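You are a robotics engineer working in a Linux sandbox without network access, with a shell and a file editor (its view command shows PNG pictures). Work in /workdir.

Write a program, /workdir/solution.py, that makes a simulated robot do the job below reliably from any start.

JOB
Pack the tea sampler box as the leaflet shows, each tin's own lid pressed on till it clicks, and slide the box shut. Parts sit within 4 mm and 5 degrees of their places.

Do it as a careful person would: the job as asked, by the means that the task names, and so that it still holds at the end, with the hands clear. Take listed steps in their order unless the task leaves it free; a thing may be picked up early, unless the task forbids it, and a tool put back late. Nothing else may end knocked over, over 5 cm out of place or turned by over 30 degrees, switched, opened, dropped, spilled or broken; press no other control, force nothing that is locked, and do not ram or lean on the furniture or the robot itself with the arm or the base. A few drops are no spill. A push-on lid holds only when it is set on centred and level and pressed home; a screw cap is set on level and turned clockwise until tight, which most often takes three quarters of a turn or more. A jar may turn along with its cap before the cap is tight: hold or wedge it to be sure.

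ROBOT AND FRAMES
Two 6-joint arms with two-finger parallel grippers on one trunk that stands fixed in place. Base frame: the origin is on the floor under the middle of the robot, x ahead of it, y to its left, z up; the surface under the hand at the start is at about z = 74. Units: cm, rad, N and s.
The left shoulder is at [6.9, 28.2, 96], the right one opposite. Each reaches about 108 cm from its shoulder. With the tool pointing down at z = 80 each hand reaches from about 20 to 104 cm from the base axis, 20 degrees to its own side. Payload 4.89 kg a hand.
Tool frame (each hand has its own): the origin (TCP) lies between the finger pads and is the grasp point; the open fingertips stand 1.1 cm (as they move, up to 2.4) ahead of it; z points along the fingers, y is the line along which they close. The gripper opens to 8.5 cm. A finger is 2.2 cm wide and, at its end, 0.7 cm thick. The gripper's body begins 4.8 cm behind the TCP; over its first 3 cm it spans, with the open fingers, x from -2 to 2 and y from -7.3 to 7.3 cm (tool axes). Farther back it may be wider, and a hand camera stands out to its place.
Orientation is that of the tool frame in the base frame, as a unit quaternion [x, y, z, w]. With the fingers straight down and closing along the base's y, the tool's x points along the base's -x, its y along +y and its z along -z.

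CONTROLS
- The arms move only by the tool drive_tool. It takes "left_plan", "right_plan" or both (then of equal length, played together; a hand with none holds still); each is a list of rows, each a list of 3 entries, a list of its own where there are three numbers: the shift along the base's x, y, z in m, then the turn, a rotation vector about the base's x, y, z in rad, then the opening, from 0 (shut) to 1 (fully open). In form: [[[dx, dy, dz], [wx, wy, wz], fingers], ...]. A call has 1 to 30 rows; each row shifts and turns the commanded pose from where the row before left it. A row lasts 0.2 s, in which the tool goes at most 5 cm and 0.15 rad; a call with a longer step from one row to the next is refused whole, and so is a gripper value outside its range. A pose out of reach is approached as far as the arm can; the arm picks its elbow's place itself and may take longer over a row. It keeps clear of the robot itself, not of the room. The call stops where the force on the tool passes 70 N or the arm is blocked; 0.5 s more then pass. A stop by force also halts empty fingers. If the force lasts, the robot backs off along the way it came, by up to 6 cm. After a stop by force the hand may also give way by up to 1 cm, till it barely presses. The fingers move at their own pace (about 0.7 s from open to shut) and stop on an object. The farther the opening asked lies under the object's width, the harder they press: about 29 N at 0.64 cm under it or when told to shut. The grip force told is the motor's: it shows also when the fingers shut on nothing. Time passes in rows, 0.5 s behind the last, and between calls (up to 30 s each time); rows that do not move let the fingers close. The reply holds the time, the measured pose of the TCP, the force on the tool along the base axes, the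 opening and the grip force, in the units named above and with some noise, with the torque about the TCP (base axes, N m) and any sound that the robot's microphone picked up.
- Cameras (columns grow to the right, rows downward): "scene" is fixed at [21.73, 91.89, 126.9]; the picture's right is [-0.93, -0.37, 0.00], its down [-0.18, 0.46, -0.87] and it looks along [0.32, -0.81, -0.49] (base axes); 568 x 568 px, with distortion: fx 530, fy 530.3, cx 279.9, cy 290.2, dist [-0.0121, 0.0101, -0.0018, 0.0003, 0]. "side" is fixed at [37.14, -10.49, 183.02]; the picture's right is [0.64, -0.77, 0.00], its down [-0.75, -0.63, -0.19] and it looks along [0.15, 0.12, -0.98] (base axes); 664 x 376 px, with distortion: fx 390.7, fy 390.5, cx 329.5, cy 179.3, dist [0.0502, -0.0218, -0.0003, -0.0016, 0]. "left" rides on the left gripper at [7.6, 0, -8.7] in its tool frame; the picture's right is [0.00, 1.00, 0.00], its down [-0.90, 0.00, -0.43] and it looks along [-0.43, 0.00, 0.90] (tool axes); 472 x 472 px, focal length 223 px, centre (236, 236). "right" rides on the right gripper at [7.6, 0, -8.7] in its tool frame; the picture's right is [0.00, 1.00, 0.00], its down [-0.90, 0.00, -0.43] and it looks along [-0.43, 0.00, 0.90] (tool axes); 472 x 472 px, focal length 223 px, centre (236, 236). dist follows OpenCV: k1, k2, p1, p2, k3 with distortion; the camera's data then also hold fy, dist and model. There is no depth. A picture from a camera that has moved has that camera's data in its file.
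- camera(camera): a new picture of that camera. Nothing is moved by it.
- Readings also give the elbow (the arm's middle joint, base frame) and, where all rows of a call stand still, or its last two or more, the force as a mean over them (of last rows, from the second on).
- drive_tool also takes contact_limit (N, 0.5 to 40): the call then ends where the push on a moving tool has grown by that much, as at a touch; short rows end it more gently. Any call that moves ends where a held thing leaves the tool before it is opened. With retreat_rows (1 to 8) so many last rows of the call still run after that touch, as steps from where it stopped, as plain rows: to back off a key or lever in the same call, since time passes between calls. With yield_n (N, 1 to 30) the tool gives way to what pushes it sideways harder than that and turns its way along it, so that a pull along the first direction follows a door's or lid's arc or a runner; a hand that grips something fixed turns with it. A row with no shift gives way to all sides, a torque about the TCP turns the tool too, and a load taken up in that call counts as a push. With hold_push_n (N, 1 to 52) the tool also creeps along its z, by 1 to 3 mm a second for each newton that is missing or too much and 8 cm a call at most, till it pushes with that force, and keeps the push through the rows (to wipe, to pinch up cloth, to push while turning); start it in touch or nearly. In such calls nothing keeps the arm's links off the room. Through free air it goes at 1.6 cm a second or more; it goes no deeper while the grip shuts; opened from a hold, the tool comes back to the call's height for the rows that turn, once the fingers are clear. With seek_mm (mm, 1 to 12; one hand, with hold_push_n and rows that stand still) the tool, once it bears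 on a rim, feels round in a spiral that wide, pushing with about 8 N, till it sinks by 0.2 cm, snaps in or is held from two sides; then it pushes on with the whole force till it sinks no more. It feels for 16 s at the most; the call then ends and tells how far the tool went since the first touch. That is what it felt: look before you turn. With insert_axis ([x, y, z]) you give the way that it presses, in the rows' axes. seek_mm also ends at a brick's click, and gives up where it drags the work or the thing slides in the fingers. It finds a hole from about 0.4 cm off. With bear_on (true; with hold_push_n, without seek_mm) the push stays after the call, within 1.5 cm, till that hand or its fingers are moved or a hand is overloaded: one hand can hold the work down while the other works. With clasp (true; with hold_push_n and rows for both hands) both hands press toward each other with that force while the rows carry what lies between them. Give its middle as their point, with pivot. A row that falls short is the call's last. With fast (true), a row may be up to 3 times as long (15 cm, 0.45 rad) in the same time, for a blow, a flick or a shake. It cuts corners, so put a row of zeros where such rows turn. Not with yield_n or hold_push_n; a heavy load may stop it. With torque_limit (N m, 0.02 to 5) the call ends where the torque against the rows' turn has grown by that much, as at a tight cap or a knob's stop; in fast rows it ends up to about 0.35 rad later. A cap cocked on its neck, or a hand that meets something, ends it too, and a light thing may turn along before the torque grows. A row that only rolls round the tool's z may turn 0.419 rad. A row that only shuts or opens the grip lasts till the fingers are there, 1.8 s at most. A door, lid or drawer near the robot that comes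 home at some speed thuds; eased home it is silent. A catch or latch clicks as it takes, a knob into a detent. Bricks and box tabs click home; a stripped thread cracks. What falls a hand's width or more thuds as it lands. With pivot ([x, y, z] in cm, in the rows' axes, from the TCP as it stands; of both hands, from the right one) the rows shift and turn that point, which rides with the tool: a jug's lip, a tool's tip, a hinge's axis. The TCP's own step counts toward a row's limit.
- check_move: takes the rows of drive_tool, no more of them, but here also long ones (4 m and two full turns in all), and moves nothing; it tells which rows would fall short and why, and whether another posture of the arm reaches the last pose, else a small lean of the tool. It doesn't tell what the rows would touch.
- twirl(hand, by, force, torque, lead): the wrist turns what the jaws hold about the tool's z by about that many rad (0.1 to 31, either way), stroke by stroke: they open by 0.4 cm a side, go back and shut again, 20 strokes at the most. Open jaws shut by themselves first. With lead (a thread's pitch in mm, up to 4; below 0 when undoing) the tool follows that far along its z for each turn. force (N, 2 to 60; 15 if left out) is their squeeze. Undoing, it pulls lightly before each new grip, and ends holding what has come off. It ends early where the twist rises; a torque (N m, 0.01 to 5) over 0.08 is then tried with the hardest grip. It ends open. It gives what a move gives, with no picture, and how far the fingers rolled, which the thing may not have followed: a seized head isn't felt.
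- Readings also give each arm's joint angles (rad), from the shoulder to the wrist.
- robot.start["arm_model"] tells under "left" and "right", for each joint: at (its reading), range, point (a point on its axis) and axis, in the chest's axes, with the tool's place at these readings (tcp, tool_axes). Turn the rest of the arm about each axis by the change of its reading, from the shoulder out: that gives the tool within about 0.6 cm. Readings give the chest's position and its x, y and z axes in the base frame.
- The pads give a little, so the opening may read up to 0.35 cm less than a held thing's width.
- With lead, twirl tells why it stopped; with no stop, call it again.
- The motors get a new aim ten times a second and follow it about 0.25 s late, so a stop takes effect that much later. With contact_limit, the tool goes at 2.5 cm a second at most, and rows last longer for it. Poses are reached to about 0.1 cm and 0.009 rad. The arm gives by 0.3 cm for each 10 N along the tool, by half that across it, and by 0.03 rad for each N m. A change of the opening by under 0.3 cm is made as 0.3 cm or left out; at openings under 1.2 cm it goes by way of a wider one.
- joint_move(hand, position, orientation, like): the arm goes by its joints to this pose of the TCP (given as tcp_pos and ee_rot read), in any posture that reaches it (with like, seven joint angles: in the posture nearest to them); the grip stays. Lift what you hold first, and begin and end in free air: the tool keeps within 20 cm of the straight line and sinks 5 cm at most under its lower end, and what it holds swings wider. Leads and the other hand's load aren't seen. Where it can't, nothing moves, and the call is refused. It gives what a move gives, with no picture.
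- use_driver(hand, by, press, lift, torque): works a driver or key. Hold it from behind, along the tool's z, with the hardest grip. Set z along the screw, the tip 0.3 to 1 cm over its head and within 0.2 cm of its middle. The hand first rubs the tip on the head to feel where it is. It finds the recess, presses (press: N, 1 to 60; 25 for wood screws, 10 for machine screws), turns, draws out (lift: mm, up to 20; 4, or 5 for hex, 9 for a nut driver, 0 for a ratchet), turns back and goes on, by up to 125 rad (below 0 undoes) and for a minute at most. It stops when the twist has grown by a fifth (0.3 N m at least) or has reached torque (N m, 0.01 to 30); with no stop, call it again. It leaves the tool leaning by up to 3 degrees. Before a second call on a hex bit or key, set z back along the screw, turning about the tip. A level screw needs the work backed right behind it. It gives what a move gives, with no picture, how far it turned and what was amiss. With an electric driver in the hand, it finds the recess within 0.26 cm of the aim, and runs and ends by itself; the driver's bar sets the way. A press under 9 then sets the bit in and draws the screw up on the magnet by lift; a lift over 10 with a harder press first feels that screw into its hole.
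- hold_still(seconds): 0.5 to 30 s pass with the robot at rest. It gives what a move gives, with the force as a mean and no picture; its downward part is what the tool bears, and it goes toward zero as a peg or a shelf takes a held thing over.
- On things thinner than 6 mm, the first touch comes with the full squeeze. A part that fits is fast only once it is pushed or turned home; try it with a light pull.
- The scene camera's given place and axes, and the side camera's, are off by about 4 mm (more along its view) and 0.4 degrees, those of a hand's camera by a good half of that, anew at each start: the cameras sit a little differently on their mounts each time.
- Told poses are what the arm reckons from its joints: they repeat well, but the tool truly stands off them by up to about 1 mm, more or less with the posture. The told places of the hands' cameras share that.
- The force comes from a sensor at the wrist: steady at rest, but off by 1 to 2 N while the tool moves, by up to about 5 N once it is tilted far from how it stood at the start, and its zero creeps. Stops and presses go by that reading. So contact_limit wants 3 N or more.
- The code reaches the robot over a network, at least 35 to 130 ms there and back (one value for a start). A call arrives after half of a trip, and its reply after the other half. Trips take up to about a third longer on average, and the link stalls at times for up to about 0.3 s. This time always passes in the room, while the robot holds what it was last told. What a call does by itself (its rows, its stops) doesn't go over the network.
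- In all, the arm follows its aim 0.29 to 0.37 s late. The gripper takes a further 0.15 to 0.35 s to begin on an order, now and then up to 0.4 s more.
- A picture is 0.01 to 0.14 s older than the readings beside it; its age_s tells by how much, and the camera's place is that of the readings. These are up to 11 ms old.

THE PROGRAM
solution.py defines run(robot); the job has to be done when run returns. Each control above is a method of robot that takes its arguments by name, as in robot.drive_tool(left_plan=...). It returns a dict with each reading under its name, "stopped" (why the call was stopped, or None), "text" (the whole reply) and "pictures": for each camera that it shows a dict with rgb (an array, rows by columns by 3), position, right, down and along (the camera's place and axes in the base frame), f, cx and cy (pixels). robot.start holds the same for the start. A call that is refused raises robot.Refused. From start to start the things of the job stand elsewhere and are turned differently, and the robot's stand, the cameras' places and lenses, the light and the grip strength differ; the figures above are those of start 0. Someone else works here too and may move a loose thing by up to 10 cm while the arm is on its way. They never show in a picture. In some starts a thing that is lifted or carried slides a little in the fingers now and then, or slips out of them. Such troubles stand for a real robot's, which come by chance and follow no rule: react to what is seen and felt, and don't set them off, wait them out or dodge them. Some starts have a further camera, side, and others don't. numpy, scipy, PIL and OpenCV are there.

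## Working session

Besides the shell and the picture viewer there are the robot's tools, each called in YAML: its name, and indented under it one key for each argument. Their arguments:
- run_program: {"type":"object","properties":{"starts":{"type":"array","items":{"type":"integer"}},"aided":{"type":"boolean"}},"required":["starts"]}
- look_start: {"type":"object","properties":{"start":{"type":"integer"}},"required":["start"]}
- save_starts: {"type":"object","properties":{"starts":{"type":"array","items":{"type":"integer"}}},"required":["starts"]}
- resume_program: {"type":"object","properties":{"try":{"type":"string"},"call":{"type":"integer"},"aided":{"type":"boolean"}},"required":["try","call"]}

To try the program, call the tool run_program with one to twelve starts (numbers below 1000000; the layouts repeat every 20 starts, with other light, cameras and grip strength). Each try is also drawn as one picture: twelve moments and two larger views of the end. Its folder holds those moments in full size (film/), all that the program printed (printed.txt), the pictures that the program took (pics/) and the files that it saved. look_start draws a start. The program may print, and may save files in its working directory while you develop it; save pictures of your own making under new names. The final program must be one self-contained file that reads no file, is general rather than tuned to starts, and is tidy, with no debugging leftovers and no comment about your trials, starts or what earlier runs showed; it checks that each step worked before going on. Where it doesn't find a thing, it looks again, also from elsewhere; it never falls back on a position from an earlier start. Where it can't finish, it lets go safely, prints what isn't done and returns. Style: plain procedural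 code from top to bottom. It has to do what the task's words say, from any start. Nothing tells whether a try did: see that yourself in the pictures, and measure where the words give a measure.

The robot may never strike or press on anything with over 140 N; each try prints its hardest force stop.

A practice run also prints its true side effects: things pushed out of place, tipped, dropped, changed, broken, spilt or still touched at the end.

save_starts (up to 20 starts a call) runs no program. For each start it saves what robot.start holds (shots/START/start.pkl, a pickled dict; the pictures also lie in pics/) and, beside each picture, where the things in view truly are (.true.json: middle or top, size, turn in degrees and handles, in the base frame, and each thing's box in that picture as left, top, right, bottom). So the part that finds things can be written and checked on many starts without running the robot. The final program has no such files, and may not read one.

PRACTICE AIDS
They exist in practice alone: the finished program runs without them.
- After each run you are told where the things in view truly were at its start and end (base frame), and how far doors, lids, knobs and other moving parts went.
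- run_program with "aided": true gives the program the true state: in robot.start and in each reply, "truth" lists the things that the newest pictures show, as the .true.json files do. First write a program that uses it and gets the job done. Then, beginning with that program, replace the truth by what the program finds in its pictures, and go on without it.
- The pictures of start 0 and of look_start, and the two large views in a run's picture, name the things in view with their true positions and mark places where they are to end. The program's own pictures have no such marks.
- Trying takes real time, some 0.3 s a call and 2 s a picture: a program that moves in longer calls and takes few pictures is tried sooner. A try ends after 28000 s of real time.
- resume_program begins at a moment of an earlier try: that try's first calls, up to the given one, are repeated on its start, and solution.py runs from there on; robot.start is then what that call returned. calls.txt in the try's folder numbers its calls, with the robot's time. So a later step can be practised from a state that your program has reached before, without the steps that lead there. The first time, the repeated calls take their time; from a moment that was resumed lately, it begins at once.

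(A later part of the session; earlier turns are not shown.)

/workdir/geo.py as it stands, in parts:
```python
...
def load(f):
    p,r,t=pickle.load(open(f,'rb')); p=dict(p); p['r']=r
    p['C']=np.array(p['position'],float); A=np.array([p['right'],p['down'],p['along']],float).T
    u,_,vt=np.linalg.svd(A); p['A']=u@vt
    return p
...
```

```bash
cd /workdir; cat src/g_steps.py; cat dev/trace.py; cat build.sh
```

```text
# ---------------------------------------------------------------- putting in

def tool_for(job, grip, x=0.0, y=0.0, height=0.0, yaw=0.0):
    """The tool's pose with the held part above its seat, shifted along the box's axes and turned."""
    return job.box @ frame(x, y, height) @ grip.seat @ frame(yaw=yaw) @ inverse(grip.pose)


def measure_grip(job, grip, view):
    """Notes how the part has slid between the pads, if it has."""
    thing, believed = PARTS[grip.name].seen, view.tool @ grip.pose
    slides = [inverse(grip.pose) @ frame(x, 0, z, pitch=pitch) @ grip.pose
              for x, z, pitch in product((0, -0.5, 0.5), (0, 0.5), (0, -7, 7))]
    pose, support = fit(job, [view], thing, believed, [0.3, 0.1, 0.3, 0.01, 0.04, 0.002], (5, 3, 1.5))
    if support < 0.8:
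        pose, support = fit_widely(job, [view], thing, believed, [0.3, 0.1, 0.3, 0.01, 0.06, 0.002], slides)
    if support < 0.5:
        raise Trouble(f"the {grip.name} is not held as it should be")
    x, _, z, _, pitch, _ = twist(believed, pose)
    if abs(x) < 0.3 and abs(z) < 0.33 and abs(pitch) * thing.blocks.max() < 0.4:
        pose = fit(job, [view], thing, believed, [0.2, 0, 0, 0, 0, 0], (4, 2.5, 1.5))[0]
    grip.pose = inverse(view.tool) @ pose


def check_kind(job, grip, view):
    """Makes sure by its colour that the held tin or cap is the one meant."""
    seen = tint(job, [view], view.tool @ grip.pose, TIN_HEIGHT - 0.5 if grip.name.endswith("tin") else CAP_HEIGHT)
    misses = {name: mismatch(name, *seen) for name in (grip.name, *job.loose) if name[-3:] == grip.name[-3:]}
    if seen[1] == 1.0 and misses[grip.name] > min(misses.values()) + 0.5:
        raise Trouble(f"what the hand holds is not the {grip.name}")


def present(job, grip):
    """Carries the held part to above its seat and measures it and the box there."""
    travel(job, grip.hand, tool_for(job, grip, height=CLEAR_HEIGHT - grip.seat[2, 3]))
    rest(job, grip.hand)
    view = take(job, grip.hand)
    measure_grip(job, grip, view)
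    if grip.name in COLOURS:
        check_kind(job, grip, view)
    if not refind_box(job, [view], [(view.tool @ grip.pose, PARTS[grip.name].seen)]):
        raise Trouble("the box is not where it was")


def lower(job, grip, aims, height, slack, limit=5.0):
    """Lowers the part to this height above its seat; where it catches, it tries the next of the aims."""
    hand = grip.hand
    for x, y in aims:
        level = tool_pose(job, hand)[2, 3] - tool_for(job, grip)[2, 3]
        if (x, y) != aims[0]:
            feel(job, hand, tool_for(job, grip, x, y, level + 0.25), step=0.2)
        if feel(job, hand, tool_for(job, grip, x, y, height), limit=limit, step=0.3) <= slack:
            return True
        play(job, hand, [raised(job.aim[hand], 0.25)])
    return False


def spiral(step, x=0.0, y=0.0):
    return [(x, y)] + [(x + a, y + b) for a, b, _ in circle(step, 0, 8)[[0, 4, 2, 6, 1, 5, 3, 7], :3]]


def insert_long_divider(job, grip):
    """Its end passes the box's end wall at a distance, then goes down between the ribs."""
    hand = grip.hand
    settle(job, hand, tool_for(job, grip, 0.25, 0, 6.0), 0.08)
    if feel(job, hand, tool_for(job, grip, 0.25, 0, 3.4)):
        return False
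    settle(job, hand, tool_for(job, grip, 0, 0, 3.3))
    return lower(job, grip, spiral(0.1), -0.3, 1.2, 6.0)


def insert_short_divider(job, grip):
    """It passes between the box's rims askew, then turns square and goes down into its slots."""
    hand = grip.hand
    settle(job, hand, tool_for(job, grip, 0, 0, 6.0, 18), 0.08)
    if feel(job, hand, tool_for(job, grip, 0, 0, 4.0, 18)) or feel(job, hand, tool_for(job, grip, 0, 0, 4.0), limit=6.0):
        return False
    settle(job, hand, tool_for(job, grip, 0, 0, 3.9))
    return lower(job, grip, spiral(0.1), -0.3, 1.2, 6.0)


def lowest(job, grip):
    """How near to its seat a tin or cap can be held before the fingertips meet the dividers."""
    tips = apply(tool_for(job, grip), (0, 0, tip_length(grip.width)))[2] - job.box[2, 3]
    return max(0.05, FLOOR + DIVIDER_HEIGHT + 0.15 - tips)


def insert_tin(job, grip):
    settle(job, grip.hand, tool_for(job, grip, height=RIM - FLOOR + 0.5), 0.08)
    return lower(job, grip, spiral(0.2), lowest(job, grip), 0.4, 4.0)


def insert_cap(job, grip):
    """It passes the box's rim above the middle of its cell, then goes over the neck of its tin."""
    hand = grip.hand
    x, y = np.clip((job.packed[grip.name[:-3] + "tin"] - grip.seat)[:2, 3], -0.22, 0.22)
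    settle(job, hand, tool_for(job, grip, x / 2, y / 2, RIM - CAP_SEAT + 0.4), 0.06)
    if feel(job, hand, tool_for(job, grip, x / 2, y / 2, 1.3), tool_for(job, grip, x, y, 1.15), step=0.3):
        return False
    return lower(job, grip, spiral(0.17, x, y), max(0.28, lowest(job, grip)), 0.15, 4.0)


def insert_scoop(job, grip):
    settle(job, grip.hand, tool_for(job, grip, height=6.0), 0.06)
    return lower(job, grip, [(0, 0), (-0.15, 0), (0, 0.2), (0, -0.2)], 0.03, 0.3, 4.0)


def look_over(job, hand, name):
    """Measures the part that was just put in, and the open tins."""
    part, level = PARTS[name], job.table[hand] + 15.0
    if part.kind == "lid":
        view = look(job, hand, viewpoint(apply(job.box, (2, 0, RIM)), 19, heading(job.aim[hand])))
    else:
        view = look(job, hand, tool_at(*job.aim[hand][:2, 3], level, heading(job.aim[hand])))
    refind_box(job, [view], [(job.loose[name], part.seen)])
    seat = min(part.seats, key=lambda seat: abs(twist(job.box @ seat, job.loose[name])[5]))
    covers, along = [(job.box, FILLED_BOX)], 0.3 * (name not in DIVIDERS)
    spread = [along, 0.3, 0.2, 0.02, 0.02, 0.03 * (name not in COLOURS)]
    offsets = [frame(along), frame(-along), frame(y=0.4), frame(y=-0.4), frame(z=0.5)]
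    pose, support = fit_widely(job, [view], part.seen, job.box @ seat, spread, offsets, covers)
    if support < 0.55:
        raise Trouble(f"the {name} is not seen in its place")
    job.loose[name] = pose
    for tin in job.packed:
        if tin.endswith("tin") and tin[:-3] + "cap" not in (name, *job.packed):
            pose, support = fit(job, [view], TIN, job.box @ job.packed[tin], [0.3, 0.3, 0, 0, 0, 0], covers=covers)
            if support > 0.85 and len(edges_in_sight(job, view, TIN, pose, covers)) > 32:
                job.packed[tin] = inverse(job.box) @ pose


def in_place(job, name):
    part, (sideways, height, tilt, yaw) = PARTS[name], TOLERANCES[PARTS[name].kind]
    offsets = [inverse(job.box @ seat) @ job.loose[name] for seat in part.seats]
    return any(np.hypot(*(apply(offset, part.middle) - part.middle)[:2]) < sideways and abs(offset[2, 3]) < height
               and tilt_of(offset) < tilt and abs(yaw_of(offset)) <= yaw for offset in offsets)


def press_cap(job, name):
    """Presses a cap with the shut fingers until it clicks, or lies so low that it must have clicked already."""
    hand = "right" if job.parked["left"] else "left"
    home = tool_at(*job.loose[name][:2, 3], job.table[hand] + CAP_SEAT + CAP_HEIGHT + tip_length(0), heading(job.aim[hand]))
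    set_fingers(job, hand, 0.0)
    travel(job, hand, raised(home, 1.6))
    high = feel(job, hand, raised(home, -0.5), step=0.25) - 0.5
    job.clicked = False
    for limit in (35.0, 40.0) if -0.3 < high < 0.65 else ():
        feel(job, hand, raised(home, -1.8), limit=limit, step=0.2)
        if job.clicked:
            break
        play(job, hand, [raised(home, 0.4), raised(home, 0.8)])
        high = feel(job, hand, raised(home, -0.5), step=0.15) - 0.5
    play(job, hand, route(job, hand, [raised(home, 5.0)], 1.5))
    if not job.clicked and not -0.3 < high < 0.07:
        raise Trouble(f"the {name} does not click on")


# ---------------------------------------------------------------- the sliding lid

def lid_at(box, nose, height=0.0, dip=0.0):
    """The lid's pose with its nose so far along the box and above the ledge, dipping by so many degrees."""
    return box @ frame(nose, 0, LEDGE + height, pitch=-dip) @ frame(LID_HALF)


def easier_tool(job, hand, tools):
    return min(tools, key=lambda tool: strain(hand, tool) - leaflet_gap(job, apply(tool, bulk(job, hand))))


def insert_lid(job, grip):
    """One hand slides the lid in, nose first; the other watches how it lies and then backs the box."""
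    hand, helper = grip.hand, OTHER[grip.hand]

    def tool(*place):
        return lid_at(job.box, *place) @ inverse(grip.pose)

    travel(job, hand, tool(BOX_END + 1.0, CLEAR_HEIGHT - LEDGE))
    job.fingers[helper], mouth = FULL_OPENING, apply(job.box, (BOX_END, 0, RIM))
    sides = [viewpoint(mouth, 19, yaw_of(job.box) + turn, 25) for turn in (65, -65)]
    views = [look(job, helper, pose) for pose in (easier_tool(job, helper, sides), viewpoint(mouth, 19, yaw_of(job.box), 25))]
    held = tool_pose(job, hand) @ grip.pose
    droops = [frame(11, pitch=pitch, roll=roll) @ frame(-11) for pitch in (0, -2, -4) for roll in (0, -5, 5)]
    lid, support = fit_widely(job, views, SLIDER, held, [0.15, 0.3, 0.3, 0.03, 0.03, 0.01], droops)
    if not refind_box(job, views, [(lid, SLIDER)]) or support < 0.55:
        raise Trouble("cannot measure how the sliding lid lies to the box")
    grip.pose = inverse(tool_pose(job, hand)) @ lid

    job.fingers[helper] = 3.0
    stop = easier_tool(job, helper, [job.box @ tool_at(-BOX_END - 1.15, 0, 5.0, yaw) for yaw in (0, 180)])
    back = frame(*(job.box[:3, 0] * -1.2))
    travel(job, helper, raised(back @ stop, 2.0))
    feel(job, helper, back @ stop, stop, limit=3.0)

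    settle(job, hand, tool(BOX_END + 0.6, 0.5, 1.0))
    entered = not (feel(job, hand, tool(11.25, 0.5, 1.0), tool(11.25, -0.1, 1.0), tool(9.5, -0.1, 1.0), limit=8.0, step=0.25)
                   or feel(job, hand, tool(7.0, 0.05), tool(-3.0, 0.05), limit=10.0, step=0.5))
    if entered:
        job.grips[hand], job.loose[grip.name] = None, job.box @ grip.seat
        slack = (set_fingers(job, hand, grip.width + 1.2) - grip.width) / 2
        feel(job, hand, tool(LID_SEAT - LID_HALF - slack - 0.7, 0.05), limit=10.0, step=0.4)
        play(job, hand, [frame(*(job.box[:3, 0] * slack)) @ job.aim[hand]])
    else:
        level = tool_pose(job, hand)[2, 3] - tool(0.0)[2, 3]
        play(job, hand, route(job, hand, [tool(BOX_END + 1.0, level)], 0.5))
    move(job, helper, back @ job.aim[helper], step=1.0)
    park(job, helper)
    return entered


def turn_for_lid(job):
    """By how much the box has to be turned for the lid to get in past the leaflet."""
    def lid_room(turn):
        lid = lid_at(job.box @ frame(yaw=turn), BOX_END + 1.0)
        hand = max(leaflet_gap(job, apply(lid @ hold, hand_shape(2.0).edges[:, :3])) for hold in PARTS["sliding lid"].holds)
        return min(hand, leaflet_gap(job, apply(lid, SLIDER.edges[:, :3])))

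    def swing_room(turn):
        others = [(pose, thing) for pose, thing in things(job) if pose is not job.box and not over_box(job, pose)]
        walls = rectangle(-BOX_END, BOX_END, 6.4, 0.2)[:, :3]
        return gap(np.vstack([apply(job.box @ frame(yaw=part), walls) for part in np.linspace(0, turn, 12)]), others)

    if lid_room(0) > 1.3:
        return 0
    turns = [turn for turn in range(-130, 131, 5) if lid_room(turn) > 2.5]
    return min(turns, key=lambda turn: abs(turn) + 100 * max(0.0, 0.7 - swing_room(turn)), default=0)


def turn_box(job, turn):
    """Drags the box round its middle, by the wall at its open end or by the bar of the shut lid."""
    x, tips, width = (LID_SEAT + 10.85, LEDGE + 0.55, 1.35) if "sliding lid" in job.packed else (BOX_END - 0.4, 3.4, 0.8)
    hand, goal = hand_for(job, job.box @ frame(yaw=turn / 2) @ frame(30.0)), yaw_of(job.box) + turn
    hold = min((tool_at(x, 0, tips + tip_length(width), yaw) for yaw in (90, -90)),
               key=lambda hold: max(strain(hand, job.box @ frame(yaw=part) @ hold) for part in np.linspace(0, turn, 12)))
    job.fingers[hand] = width + 1.2
    for _ in range(3):
        view = look(job, hand, viewpoint(apply(job.box, (0, 0, RIM)), 22, heading(job.box @ hold)))
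        if not refind_box(job, [view]) and not find_box(job, [view], around(job.box, 8)):
            raise Trouble("the box is not where it was")
        turn = wrap(goal - yaw_of(job.box))
        if abs(turn) < 3:
            return
        travel(job, hand, raised(job.box @ hold, 3.0))
        if feel(job, hand, job.box @ hold) < 0.5 and set_fingers(job, hand, 0.0) > width / 2:
            play(job, hand, [job.box @ frame(yaw=part) @ hold for part in np.linspace(0, turn, int(abs(turn) / 2) + 2)],
                 contact_limit=25.0)
            job.box = job.box @ frame(yaw=wrap(heading(job.aim[hand]) - heading(job.box @ hold)))
        let_go(job, hand, 1.2)




# ================= development tracing (not part of the final program)
import pickle, sys, time, base64, zlib, traceback
np.set_printoptions(precision=2, suppress=True, linewidth=200)
DEV = SimpleNamespace(calls=0, job=None, fits=[], drops={}, log=[], finds=[], armed=None, truth=None, tries=8, go_on=False)
def say(*a): DEV.log.append(' '.join(map(str, a)))
class Counting:
    def __init__(s, r): s.r = r; s.start = r.start; s.Refused = r.Refused
    def __getattr__(s, k):
        f = getattr(s.r, k)
        def g(**kw):
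            DEV.calls += 1; j = DEV.job
            h = 'left' if 'left_plan' in kw or kw.get('hand') == 'left' else 'right'
            cut = None
            if k == 'drive_tool' and DEV.armed and j.grips[h] and 'contact_limit' not in kw and len(kw[h + '_plan']) > 5:
                rows = kw[h + '_plan']; cut = max(1, min(len(rows) - 1, int(DEV.armed * len(rows)) - 2)); DEV.armed = None
                j.fingers[h] = j.grips[h].width + 0.7
                rows = (rows + [[[0, 0, 0], [0, 0, 0], 0]] * 3)[:min(30, cut + 4)]
                kw[h + '_plan'] = rows[:cut] + [[a, b, j.fingers[h] / FULL_OPENING] for a, b, _ in rows[cut:]]
            out = f(**kw)
            if k == 'camera': DEV.truth = out.get('truth')
            if cut: out['stopped'] = 'TEST DROP: the held thing left the tool'
            if k != 'camera':
                lim = kw.get('contact_limit')
                if lim or out['stopped'] or out.get('heard'):
                    p = np.array(out[h + '_tcp_pos']); q = apply(inverse(j.box), p) if j and j.box is not None else p
                    say(f"  #{DEV.calls} {h[0]} lim {lim} box{q} F{np.array(out[h + '_ft_force'])} w{out[h + '_gripper_width']} {(out['stopped'] or '').replace('the force on the tool changed by as much as was asked', 'TOUCH').replace('stopped in ', '').split('; the commanded')[0][:200]} {out.get('heard') or ''}")
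            return out
        return g
_begin = begin
def begin(robot):
    DEV.job = _begin(Counting(robot)); return DEV.job
_take = take
def take(job, hand):
    v = _take(job, hand); v.call = DEV.calls; v.truth = DEV.truth; return v
def _name(th):
    return next((k for k, v in globals().items() if v is th), 'other')
def _logged(fn):
    def g(job, views, thing, pose, *a, **k):
        p, s = fn(job, views, thing, pose, *a, **k); who = sys._getframe(1).f_code.co_name
        if who not in ('fit_widely', 'best_fit', 'weigh', '<listcomp>') and not (who == 'look_over' and fn is _fit):
            d = twist(pose, p); d[3:] *= 57.3
            for v in views: DEV.fits.append((v.call, v.hand, _name(thing), pose, p, s, v.width, job.mount[v.hand], job.told_mount[v.hand]))
            say(f"  #{views[-1].call} {who} {_name(thing)} {s:.2f} {d}")
        return p, s
    return g
_fit = fit; fit = _logged(fit); fit_widely = _logged(fit_widely)
def _state(job): return {k: v for k, v in vars(job).items() if k not in ('robot', 'now')}
def _traced(name):
    f = globals()[name]
    def g(job, *a, **k):
        words = [x for x in a if isinstance(x, (str, int, float))]
        if name in STEPS_SAVED:
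            pickle.dump(_state(job), open(f'state_{DEV.calls}.pkl', 'wb')); say(f"#{DEV.calls} t={job.now['clock']:.0f} {name} {words}")
        if name == 'find_askew':
            pickle.dump((_state(job), [SimpleNamespace(**{**vars(v), 'rgb': np.uint8(np.round(v.rgb))}) for v in a[0]], a[1], a[2]), open(f'find_{DEV.calls}.pkl', 'wb'))
        if name == 'put_in' and DEV.drops.get(a[0].name): DEV.armed = DEV.drops[a[0].name].pop(0)
        t = time.time()
        try: out = f(job, *a, **k)
        except Trouble as e:
            if name == 'pack' and DEV.go_on: print('SKIPPED', a[0], e); return
            if not hasattr(e, 'told'): say(f"  #{DEV.calls} TROUBLE in {name}: {e}"); e.told = 1
            raise
        if name == 'find_askew': say(f"  #{DEV.calls} found {time.time() - t:.0f}s", None if out[1] is None else f"{out[0]:.2f} base{apply(out[1], PARTS[a[1]].middle)} box{apply(inverse(job.box) @ out[1], PARTS[a[1]].middle)} tilt {tilt_of(out[1]):.0f} yaw {yaw_of(out[1]):.0f}")
        if name == 'pinches_on': say(f"  pinches {len(out)} {time.time() - t:.0f}s", out and f"best {out[0][0]:.2f} w{out[0][2]}")
        if name == 'plan_handover': say(f"  handover {time.time() - t:.0f}s", out and f"ease {out[0][0]:.2f} w{out[0][2]} pinch at {out[0][1][:3, 3]} z {out[0][1][:3, 2]} meet {out[3][:3, 3]}")
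        if name == 'set_fingers' and job.fingers[a[0]] < out - 0.15: say(f"  #{DEV.calls} {a[0][0]} fingers {a[1]:.2f} -> {out} grip {job.now[a[0] + '_grip_force']}")
        if name == 'survey': say('  box', job.box[:3, 3], round(yaw_of(job.box), 1), 'lost', job.lost)
        if name == 'tint' and sys._getframe(1).f_code.co_name == 'check_kind': n = job.grips[a[0][0].hand].name; say('  kind', n, {k[:4]: round(float(mismatch(k, *out)), 2) for k in COLOURS if k[-3:] == n[-3:]}, round(float(out[1]), 2))
        if name == 'turn_for_lid': say('  turn', out)
        return out
    globals()[name] = g
STEPS_SAVED = ['survey', 'pack', 'relocate', 'shut_box', 'turn_box', 'fetch_askew', 'insert_lid']
for _k in STEPS_SAVED + ['set_fingers', 'find_askew', 'put_in', 'fetch', 'press_cap', 'pinches_on', 'plan_handover', 'turn_for_lid', 'free_hands', 'tint']: _traced(_k)
INSERTS['lid'] = insert_lid
_run = run
def run(robot):
    try:
        (resumed if 'resumed' in globals() else _run)(robot)
    except Exception:
        print(traceback.format_exc()[-1200:])
    pickle.dump(_state(DEV.job), open(f'state_{DEV.calls}.pkl', 'wb')); pickle.dump(DEV.fits, open('fits.pkl', 'wb')); open('log.txt', 'w').write('\n'.join(DEV.log) + '\n')
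    print('calls', DEV.calls, 'clock', DEV.job.now['clock'])
def restore(robot, blob, calls):
    job = SimpleNamespace(robot=Counting(robot), now=robot.start, **pickle.loads(zlib.decompress(base64.b64decode(blob))))
    DEV.job = job; DEV.calls = calls; return job
#!/bin/bash
# build.sh [dev [state.pkl|- 'python lines']]   ('-': the lines are appended at top level)
cd /workdir; cat src/*.py > solution.py
if [ "$1" = dev ]; then cat dev/trace.py >> solution.py; fi
if [ "$2" = - ]; then echo "$3" >> solution.py
elif [ -n "$2" ]; then python3 - "$2" "$3" >> solution.py <<'PY'
import sys,base64,zlib,re,textwrap
b=base64.b64encode(zlib.compress(open(sys.argv[1],'rb').read())).decode()
print(f"def resumed(robot):\n    job = restore(robot, '{b}', {re.findall(r'state_([0-9]+)',sys.argv[1])[0]})\n"+textwrap.indent(sys.argv[2],'    '))
PY
fi
python3 -m py_compile solution.py
```

```bash
cd /workdir; ls runs | tail -20; ls runs/016_start1; cat runs/016_start1/printed.txt; cat dev/lg.sh dev/sum.sh dev/ed.py; nproc; free -g
```

```text
008_start0
009_start0
010_start0
011_start0
011_start2
011_start3
011_start4
012_start2
013_start2
013_start4
014_start42
014_start45
015_start0
015_start1
015_start3
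015_start4
016_start0
016_start1
016_start3
016_start4
calls.txt
film
film.png
find_223.pkl
find_290.pkl
find_372.pkl
find_437.pkl
find_625.pkl
fits.pkl
log.txt
pics
printed.txt
solution.py
state_0.pkl
state_113.pkl
state_139.pkl
state_155.pkl
state_174.pkl
state_223.pkl
state_241.pkl
state_290.pkl
state_306.pkl
state_321.pkl
state_372.pkl
state_388.pkl
state_437.pkl
state_460.pkl
state_482.pkl
state_504.pkl
state_52.pkl
state_529.pkl
state_550.pkl
state_572.pkl
state_575.pkl
state_658.pkl
state_670.pkl
state_676.pkl
state_701.pkl
state_71.pkl
state_723.pkl
state_92.pkl
Trying again: the blue pea tin does not sit right.
Trying again: the mint tin does not sit right.
Trying again: the hibiscus tin does not sit right.
Trying again: the cacao tin does not sit right.
Trying again: the scoop is not where it was.
The box is packed and shut.
calls 723 clock 1205.8
#!/bin/bash
# lg.sh run from to : log lines by call number
awk -v a=$2 -v b=$3 '{ if (match($0,/#[0-9]+/)) n=substr($0,RSTART+1,RLENGTH-1)+0; if (n>=a && n<=b) print substr($0,1,170) }' /workdir/runs/$1*/log.txt
#!/bin/bash
# the eventful lines of some runs
for d in /workdir/runs/$1*; do echo "== $(basename $d)"; grep -h "TROUBLE\|found\|pinches\|handover\|turn " $d/log.txt | cut -c1-150 | head -${2:-30}; done
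import glob,sys
def sub(old,new,count=1):
    hits=[f for f in sorted(glob.glob('/workdir/src/*.py')) if old in open(f).read()]
    n=sum(open(f).read().count(old) for f in hits)
    if n==0 or (count and n!=count): print('!!! MATCHES',n,repr(old[:70])); return
    for f in hits: s=open(f).read(); open(f,'w').write(s.replace(old,new))
def func(name,new):
    import re
    for f in sorted(glob.glob('/workdir/src/*.py')):
        s=open(f).read(); m=re.search(r'^def '+name+r'\(.*?(?=^\S|\Z)',s,re.S|re.M)
        if m:
            m=re.search(r'^def '+name+r'\(.*?\n(?=\n\n|\Z)',s,re.S|re.M)
            open(f,'w').write(s[:m.start()]+(new.strip('\n')+'\n' if new else '')+s[m.end()+(0 if new else 2):]); return
    print('!!! NO FUNC',name)
2
               total        used        free      shared  buff/cache   available
Mem:               3           0           3           0           0           3
Swap:              0           0           0
```

```bash
cd /workdir; grep -n "look_over\|TROUBLE\|pack \[" runs/016_start1/log.txt | cut -c1-200; tail -60 runs/016_start1/log.txt | cut -c1-220
```

```text
3:#52 t=84 pack ['long divider']
14:  #71 look_over LONG 1.00 [ 0.   -0.01 -0.04  0.1  -0.2  -0.33]
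15:#71 t=113 pack ['first short divider']
27:  #92 look_over SHORT 1.00 [ 0.    0.03 -0.09  0.12  0.08 -0.05]
28:#92 t=146 pack ['second short divider']
40:  #113 look_over SHORT 1.00 [ 0.    0.03  0.07  0.03 -0.06 -0.06]
41:#113 t=181 pack ['third short divider']
53:  #139 look_over SHORT 1.00 [ 0.    0.01 -0.03  0.07  0.03 -0.34]
54:#139 t=223 pack ['rooibos tin']
64:  #155 look_over TIN 0.97 [-0.11  0.09 -0.05 -0.17 -0.18 -0.  ]
65:#155 t=249 pack ['blue pea tin']
75:  #174 look_over TIN 1.00 [-0.03  0.05 -0.36  0.08 -0.8   0.  ]
81:#223 t=347 pack ['mint tin']
91:  #241 look_over TIN 0.97 [ 0.1  -0.   -0.34  0.14  0.93  0.  ]
97:#290 t=456 pack ['fennel tin']
107:  #306 look_over TIN 0.93 [ 0.08 -0.05 -0.24  0.11  0.54  0.  ]
108:#306 t=502 pack ['hibiscus tin']
118:  #321 look_over TIN 1.00 [ 0.09 -0.02 -0.34 -0.    0.73 -0.  ]
124:#372 t=592 pack ['cacao tin']
134:  #388 look_over TIN 1.00 [ 0.02 -0.01 -0.31 -0.2   0.53 -0.  ]
140:#437 t=703 pack ['rooibos cap']
151:  #455 look_over CAP 0.72 [-0.22  0.02  0.23 -0.42 -0.94 -0.  ]
154:#460 t=759 pack ['blue pea cap']
165:  #477 look_over CAP 0.85 [ 0.2   0.11 -0.17  0.15  0.09  0.  ]
168:#482 t=795 pack ['mint cap']
179:  #499 look_over CAP 0.88 [ 0.16 -0.12 -0.15 -0.1   0.14 -0.  ]
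182:#504 t=831 pack ['fennel cap']
193:  #524 look_over CAP 0.83 [ 0.16 -0.07 -0.14 -0.16  0.24  0.  ]
196:#529 t=873 pack ['hibiscus cap']
207:  #545 look_over CAP 0.92 [ 0.12 -0.07 -0.17 -0.07 -0.05  0.  ]
210:#550 t=910 pack ['cacao cap']
221:  #567 look_over CAP 0.80 [-0.   -0.06 -0.13 -0.17  0.7  -0.  ]
224:#572 t=947 pack ['scoop']
226:  #575 TROUBLE in fetch: the scoop is not where it was
250:  #658 look_over SCOOP 0.75 [-0.06  0.14 -0.06  0.13 -0.25  1.33]
259:#670 t=1106 pack ['sliding lid']
271:  #701 look_over SLIDER 0.68 [-0.24 -0.   -0.16  0.26  1.92 -0.27]
  #570 l lim 4.0 box[ 3.37 -2.86  7.42] F[-0.1  1.   1.1] w0.0 row 9 (left hand): TOUCH 
  #571 l lim 35.0 box[ 3.41 -2.89  7.22] F[-3.6  4.3 30.2] w0.0  snap
#572 t=947 pack ['scoop']
  #575 spot SCOOP 0.26 [ 0.19 -0.32  0.    0.    0.   -8.16]
  #575 TROUBLE in fetch: the scoop is not where it was
#575 t=955 relocate ['scoop']
#575 t=955 survey []
  box [ 73.27 -10.11  73.94] -14.1 lost set()
  #625 refind_box FILLED_BOX 0.93 [ 0.03 -0.09  0.    0.    0.    0.02]
  #625 found 13s 0.67 base[ 72.83 -23.93  74.98] box[  2.89 -13.42   0.87] tilt 0 yaw 175
  #627 spot SCOOP 0.88 [-0.04  0.04  0.    0.    0.    0.16]
  #630 r lim 5.0 box[  0.3  -12.75   3.19] F[0.3 0.9 0.5] w0.92  
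  #631 r fingers -0.45 -> 0.27 grip 31.8
  #634 measure_grip SCOOP 0.62 [ 0.   -0.01  0.02  0.01  0.09 -0.  ]
  #634 measure_grip SCOOP 0.78 [ 0.33 -0.    0.32  0.    7.25  0.  ]
  #634 refind_box FILLED_BOX 0.93 [ 0.    0.06  0.    0.    0.   -0.11]
  #637 r lim 4.0 box[ 8.15 -1.84  4.65] F[0.3 0.  1.7] w0.27 row 19 (right hand): TOUCH 
  #639 r lim 4.0 box[ 8.03 -1.81  5.21] F[0.8 0.3 0.3] w0.27  
  #640 r lim 4.0 box[ 8.03 -1.83  4.65] F[ 0.1 -0.1  0.8] w0.27 row 4 (right hand): TOUCH 
  #642 r lim 4.0 box[ 8.15 -1.63  5.17] F[ 0.3  0.5 -0.1] w0.27  
  #643 r lim 4.0 box[ 8.12 -1.65  4.61] F[-0.1 -0.1  0.9] w0.27 row 4 (right hand): TOUCH 
  #645 r lim 4.0 box[ 8.17 -2.05  5.21] F[0.2 0.9 0.2] w0.27  
  #646 r lim 4.0 box[ 8.11 -2.03  4.6 ] F[-0.1  0.   1.4] w0.27 row 4 (right hand): TOUCH 
  #650 measure_grip SCOOP 0.60 [-0.   -0.01 -0.03  0.   -0.12  0.  ]
  #650 measure_grip SCOOP 0.72 [-0.26 -0.02 -0.34  0.   -7.3   0.  ]
  #650 refind_box FILLED_BOX 0.88 [ 0.01 -0.01  0.    0.    0.    0.13]
  #653 r lim 4.0 box[ 8.13 -2.46  3.82] F[0.3 0.6 1.9] w0.27  
  #658 refind_box FILLED_BOX 0.95 [-0.28  0.03  0.    0.    0.   -0.34]
  #658 look_over SCOOP 0.75 [-0.06  0.14 -0.06  0.13 -0.25  1.33]
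#658 t=1084 shut_box []
  turn -55
#658 t=1084 turn_box [-55]
  #661 refind_box FILLED_BOX 0.98 [-0.05 -0.04  0.    0.    0.    0.05]
  #663 r lim 4.0 box[11.28 -0.03  5.69] F[0.6 0.7 0.4] w2.04  
  #664 r fingers 0.00 -> 0.82 grip 36.5
  #665 r lim 25.0 box[ 6.43 -9.26  5.68] F[-1.   0.4  0.5] w0.82  
  #670 refind_box FILLED_BOX 0.99 [-0.09 -0.16  0.    0.    0.    0.42]
#670 t=1106 pack ['sliding lid']
  #672 spot SLIDER 0.95 [ 0.07  0.07  0.    0.    0.   -0.32]
  #675 r lim 5.0 box[  0.32 -23.14   2.89] F[0.4 0.6 0.6] w2.86  
  #676 r fingers 0.55 -> 1.39 grip 29.4
#676 t=1115 insert_lid []
  #683 insert_lid SLIDER 0.81 [ 0.07  0.08 -0.28  0.53  0.24  0.48]
  #683 refind_box FILLED_BOX 0.92 [-0.03 -0.09  0.    0.    0.    0.18]
  #685 l lim 3.0 box[-12.93  -0.08   4.97] F[-0.2  1.2  0.1] w2.96  
  #690 r lim 8.0 box[31.69 -0.1   8.71] F[-0.5 -0.1 -0.3] w1.39  
  #691 r lim 10.0 box[19.28 -0.12  8.4 ] F[ 1.1 -0.6 -0.2] w1.39  
  #693 r lim 10.0 box[10.02  0.03  8.47] F[ 3.6 -7.9  0.5] w2.75  
  #701 refind_box FILLED_BOX 0.99 [ 0.09  0.04  0.    0.    0.   -0.51]
  #701 look_over SLIDER 0.68 [-0.24 -0.   -0.16  0.26  1.92 -0.27]
#701 t=1167 turn_box [55]
  #704 refind_box FILLED_BOX 0.79 [-0.03 -0.03  0.    0.    0.   -0.01]
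  #706 r lim 4.0 box[11.13  0.14  8.12] F[0.2 0.5 0.8] w2.52  
  #707 r fingers 0.00 -> 1.39 grip 36.9
  #708 r lim 25.0 box[6.4  9.18 8.15] F[0.7 0.5 0.1] w1.43  
  #713 refind_box FILLED_BOX 0.92 [-0.11  0.62  0.    0.    0.   -3.24]
  #715 r lim 4.0 box[11.2   0.09  8.09] F[0.4 0.3 0.6] w2.65  
  #716 r fingers 0.00 -> 1.39 grip 37.2
  #717 r lim 25.0 box[11.17  0.63  8.1 ] F[ 0.1 -1.5  0.4] w1.39  
  #722 refind_box FILLED_BOX 0.79 [ 0.07  0.26  0.    0.    0.   -1.74]
```

```bash
cd /workdir; python3 -c "
import json
d=json.load(open('shots/1/pics/000_scene.true.json')) if __import__('os').path.exists('shots/1/pics/000_scene.true.json') else None
print(json.dumps(d)[:2500])
"; ls shots/1 shots/1/pics; cat dev/finds.py | head -50
```

```text
{"time_s": 0.0, "things": [{"name": "sampler box", "centre": [73.3, -10.3, 77.1], "size": [23.4, 12.8, 6.2], "yaw": -14.0, "tilt": 0, "foot_top_z": [74.0, 80.2], "box": [285, 289, 419, 356]}, {"name": "long divider", "centre": [66.0, -30.6, 76.4], "size": [18.3, 0.4, 3.6], "yaw": -75.0, "tilt": 0, "foot_top_z": [74.6, 78.2], "box": [328, 356, 417, 437]}, {"name": "short divider", "centre": [54.4, -33.6, 76.4], "size": [11.1, 0.4, 3.6], "yaw": -75.0, "tilt": 0, "foot_top_z": [74.6, 78.2], "box": [283, 394, 335, 458]}, {"name": "short divider", "centre": [58.3, -32.6, 76.4], "size": [11.1, 0.4, 3.6], "yaw": -75.0, "tilt": 0, "foot_top_z": [74.6, 78.2], "box": [304, 385, 357, 445]}, {"name": "short divider", "centre": [62.1, -31.5, 76.4], "size": [11.1, 0.4, 3.6], "yaw": -75.0, "tilt": 0, "foot_top_z": [74.6, 78.2], "box": [323, 375, 378, 433]}, {"name": "rooibos tin", "centre": [78.6, 4.5, 75.9], "size": [4.6, 4.6, 3.9], "yaw": -28.0, "tilt": 0, "foot_top_z": [74.0, 77.9], "box": [327, 279, 348, 293]}, {"name": "mint tin", "centre":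 [71.1, 37.4, 75.9], "size": [4.6, 4.6, 3.9], "yaw": 148.0, "tilt": 0, "foot_top_z": [74.0, 77.9], "box": [252, 238, 268, 256]}, {"name": "hibiscus tin", "centre": [68.6, 5.1, 75.9], "size": [4.6, 4.6, 3.9], "yaw": 153.0, "tilt": 0, "foot_top_z": [74.0, 77.9], "box": [286, 284, 306, 295]}, {"name": "blue pea tin", "centre": [93.9, 21.8, 75.9], "size": [4.6, 4.6, 3.9], "yaw": 131.0, "tilt": 0, "foot_top_z": [74.0, 77.9], "box": [349, 246, 367, 265]}, {"name": "fennel tin", "centre": [61.7, 26.0, 75.9], "size": [4.6, 4.6, 3.9], "yaw": -144.0, "tilt": 0, "foot_top_z": [74.0, 77.9], "box": [231, 257, 249, 277]}, {"name": "cacao tin", "centre": [83.5, 16.7, 75.9], "size": [4.6, 4.6, 3.9], "yaw": -36.0, "tilt": 0, "foot_top_z": [74.0, 77.9], "box": [323, 258, 342, 278]}, {"name": "caddy scoop", "centre": [81.0, -29.1, 74.9], "size": [2.6, 9.6, 1.8], "yaw": -94.0, "tilt": 0, "foot_top_z": [74.0, 75.8], "box": [412, 366, 465, 387]}, {"name": "sliding lid", "centre": [50.3, -8.0, 74.9], "size": [23.0, 11.8, 1.8], "yaw": -85.0, "tilt": 0, "foot_top_z": [74.0, 75.8], "box": [185, 315, 288, 394]}, {"name": "rooibos lid", "centre": [49.9, 24.6, 74.6], "size": [4.9, 4.8, 1.2], "yaw": 159.0, "tilt": 0, "foot_top_z": [74.0, 75.2], "box": [186, 274, 206, 287]}, {"name": "mint lid", "centre": [75.9, 23.3, 74.6], "size": [4.9, 4.8, 1.2], "yaw": -90.0, "tilt": 0, "foot_top_z": [74.0, 75.2], "box": [286, 262, 304, 273]}, {"name": "hibiscus lid", "cent
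shots/1:
pics
start.pkl

shots/1/pics:
000_left.json
000_left.png
000_left.true.json
000_right.json
000_right.png
000_right.true.json
000_scene.json
000_scene.png
000_scene.true.json
000_side.json
000_side.png
000_side.true.json
exec(open('/workdir/dev/off.py').read())
import time
def load_find(f):
    st,views,name,place=pickle.load(open(f,'rb')); job=SimpleNamespace(**st)
    for v in views: v.rgb=v.rgb.astype(np.float32)
    key='short divider' if 'short' in name else name.replace(' cap',' lid').replace('scoop','caddy scoop')
    c=[t for v in views for t in (getattr(v,'truth',None) or []) if t['name']==key]
    others=[apply(p,PARTS[n].middle)[:2] for n,p in job.loose.items() if p is not None and n!=name and 'short' in n] if 'short' in name else []
    c=[t for t in c if all(np.hypot(*(np.array(t['centre'][:2])-o))>1.0 for o in others)] or c
    t=min(c,key=lambda t:np.hypot(*(np.array(t['centre'][:2])-place[:2,3]))) if c else None
    return job,views,name,place,t
def find_files(pat): return sorted(glob.glob(f'/workdir/runs/{pat}*/find_*.pkl'),key=lambda f:(os.path.dirname(f),int(f.split('_')[-1][:-4])))
def tag(f): return f.split('/')[-2][:3]+'/'+f.split('/')[-2].split('start')[1]+'/'+f.split('_')[-1][:-4]
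MID={'tin':(0,0,1.95),'lid':(0,0,.9)}
def errs(name,pose,t):
    if pose is None or t is None: return None
    p=PARTS[name]; c=apply(pose,MID.get(p.kind,p.middle))
    return round(float(np.linalg.norm(c-t['centre'])),2), round(float(tilt_of(pose)-t.get('tilt',0)))
def tile(job,v,name,pose,point,text,half=None,size=260):
    half=half or {'long':110,'short':75,'lid':135,'scoop':65}.get(PARTS[name].kind,48)
    x,y=pixels(v,apply(inverse(eye(job,v)),point)).astype(int); x=int(np.clip(x,half,472-half)); y=int(np.clip(y,half,472-half))
    im=draw(job,v,[] if pose is None else [(PARTS[name].whole,pose)],size/2/half,(x-half,y-half,x+half,y+half))
    cv2.putText(im,text,(2,12),0,.42,(0,0,255),1); return im
```

```bash
cd /workdir; cat dev/show.py dev/off.py; python3 dev/show.py 016_start1 634,650 2 2>&1 | tail -3
```

```text
# show.py run call[,call...] [scale] : pictures with the fitted shapes
exec(open('/workdir/dev/off.py').read())
d=glob.glob(f'/workdir/runs/{sys.argv[1]}*')[0]; F=pickle.load(open(d+'/fits.pkl','rb')) if os.path.exists(d+'/fits.pkl') else []
sc=float(sys.argv[3]) if len(sys.argv)>3 else 1.5
crop=tuple(map(int,sys.argv[4].split(','))) if len(sys.argv)>4 else (66,40,406,380)
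ims=[]
cams=[int(l.split()[0]) for l in open(d+'/calls.txt') if l.strip().endswith('camera')]
files=sorted((f for f in glob.glob(d+'/pics/*.png') if not os.path.basename(f).startswith('000')),key=lambda f:int(os.path.basename(f).split('_')[0]))
PIC=dict(zip(cams[::-1],files[::-1]))
for c in map(int,sys.argv[2].split(',')):
    f=PIC[c]; h=f[:-4].split('_')[-1]; p=json.load(open(f[:-4]+'.json')); p['rgb']=cv2.imread(f)[:,:,::-1]
    L=[x for x in F if x[0]==c]; best={}
    for x in L:
        if x[2] in globals() and (x[2] not in best or x[5]>best[x[2]][5]): best[x[2]]=x
    job=blank_job(); job.told_mount[h]=L[0][8] if L else np.eye(4); job.mount[h]=L[0][7] if L else np.eye(4); job.now={h+'_gripper_width':L[0][6] if L else 8}
    job.robot=SimpleNamespace(camera=lambda camera:{'pictures':{h:p}}); v=take(job,h); v.rgb=p['rgb'].astype(np.float32)
    im=draw(job,v,[(globals()[k],x[4]) for k,x in best.items()],sc,crop); cv2.putText(im,str(c),(4,16),0,.55,(0,0,255),2); ims.append(im)
sheet(ims,min(len(ims),int(os.environ.get('COLS',3))))
# offline helpers: load the sources and turn saved pictures into views
import glob,pickle,json,sys,os
exec(''.join(open(f).read() for f in sorted(glob.glob('/workdir/src/*.py'))))
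def blank_job():
    return SimpleNamespace(mount={},told_mount={},table={h:74. for h in HANDS},now={},box=None,leaflet=None,rack=None,lost=set(ORDER),packed={},grey={})
def pkl_view(job,f):
    p,r,t=pickle.load(open(f,'rb')); h='left' if '_left' in f else 'right'
    job.now=r
    if h not in job.mount:
        job.told_mount[h]=inverse(tool_pose(job,h))@camera_pose(p); job.mount[h]=job.told_mount[h].copy()
    job.robot=SimpleNamespace(camera=lambda camera:{'pictures':{h:p}})
    v=take(job,h); v.truth=t; return v
def tpose(t,z=74.): return frame(t['centre'][0],t['centre'][1],z,t['yaw'])
def draw(job,view,items,scale=2,crop=None,gam=0.7):
    im=(255*(np.clip(view.rgb[:,:,::-1],0,255)/255)**gam).astype(np.uint8); x0,y0,x1,y1=crop or (0,0,472,400)
    im=cv2.resize(im[y0:y1,x0:x1],None,fx=scale,fy=scale,interpolation=cv2.INTER_CUBIC)
    for k,(th,pose) in enumerate(items):
        e=edges_in_sight(job,view,th,pose)
        for a in (pixels(view,apply(inverse(eye(job,view))@pose,e[:,:3]))-[x0,y0]+.5)*scale-.5:
            cv2.circle(im,(int(a[0]*4),int(a[1]*4)),3,[(0,255,0),(255,0,255),(255,255,0),(0,0,255)][k%4],-1,cv2.LINE_AA,2)
    return im
def sheet(ims,cols,out='/workdir/v/a.png'):
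    H=max(i.shape[0] for i in ims);W=max(i.shape[1] for i in ims)
    ims=[cv2.copyMakeBorder(i,0,H-i.shape[0],0,W-i.shape[1],0) for i in ims]
    while len(ims)%cols: ims.append(np.zeros_like(ims[0]))
    cv2.imwrite(out,np.vstack([np.hstack(ims[i:i+cols]) for i in range(0,len(ims),cols)]))
def survey_views(d):
    job=blank_job(); V=[pkl_view(job,f'{d}/ov_{h}{k}.pkl') for h in HANDS for k in range(3)]
    for h in HANDS: calibrate_on_fingers(job,h,[v for v in V if v.hand==h])
    T={}
    for v in V:
        for t in v.truth: T[(t['name'],tuple(t['centre']))]=t
    return job,V,list(T.values())
DIRS=sorted(glob.glob('/workdir/runs/00[456]_start*'),key=lambda d:d[-2:])
np.set_printoptions(linewidth=200,precision=3,suppress=True)
def run_views(run):
    """job, function call->view, fits"""
    d=glob.glob(f'/workdir/runs/{run}*')[0]; F=pickle.load(open(d+'/fits.pkl','rb'))
    cams=[int(l.split()[0]) for l in open(d+'/calls.txt') if l.strip().endswith('camera')]
    files=sorted((f for f in glob.glob(d+'/pics/*.png') if not os.path.basename(f).startswith('000')),key=lambda f:int(os.path.basename(f).split('_')[0]))
    PIC=dict(zip(cams[::-1],files[::-1]))
    st=pickle.load(open(max(glob.glob(d+'/state_*.pkl'),key=lambda f:int(f.split('_')[-1][:-4])),'rb'))
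    job=SimpleNamespace(**st)
    def view(c,w=None):
        f=PIC[c]; h=f[:-4].split('_')[-1]; p=json.load(open(f[:-4]+'.json')); p['rgb']=cv2.imread(f)[:,:,::-1]
        job.now={h+'_gripper_width':w or next((x[6] for x in F if x[0]==c),8.53)}
        job.robot=SimpleNamespace(camera=lambda camera:{'pictures':{h:p}}); return take(job,h)
    return job,view,F
```

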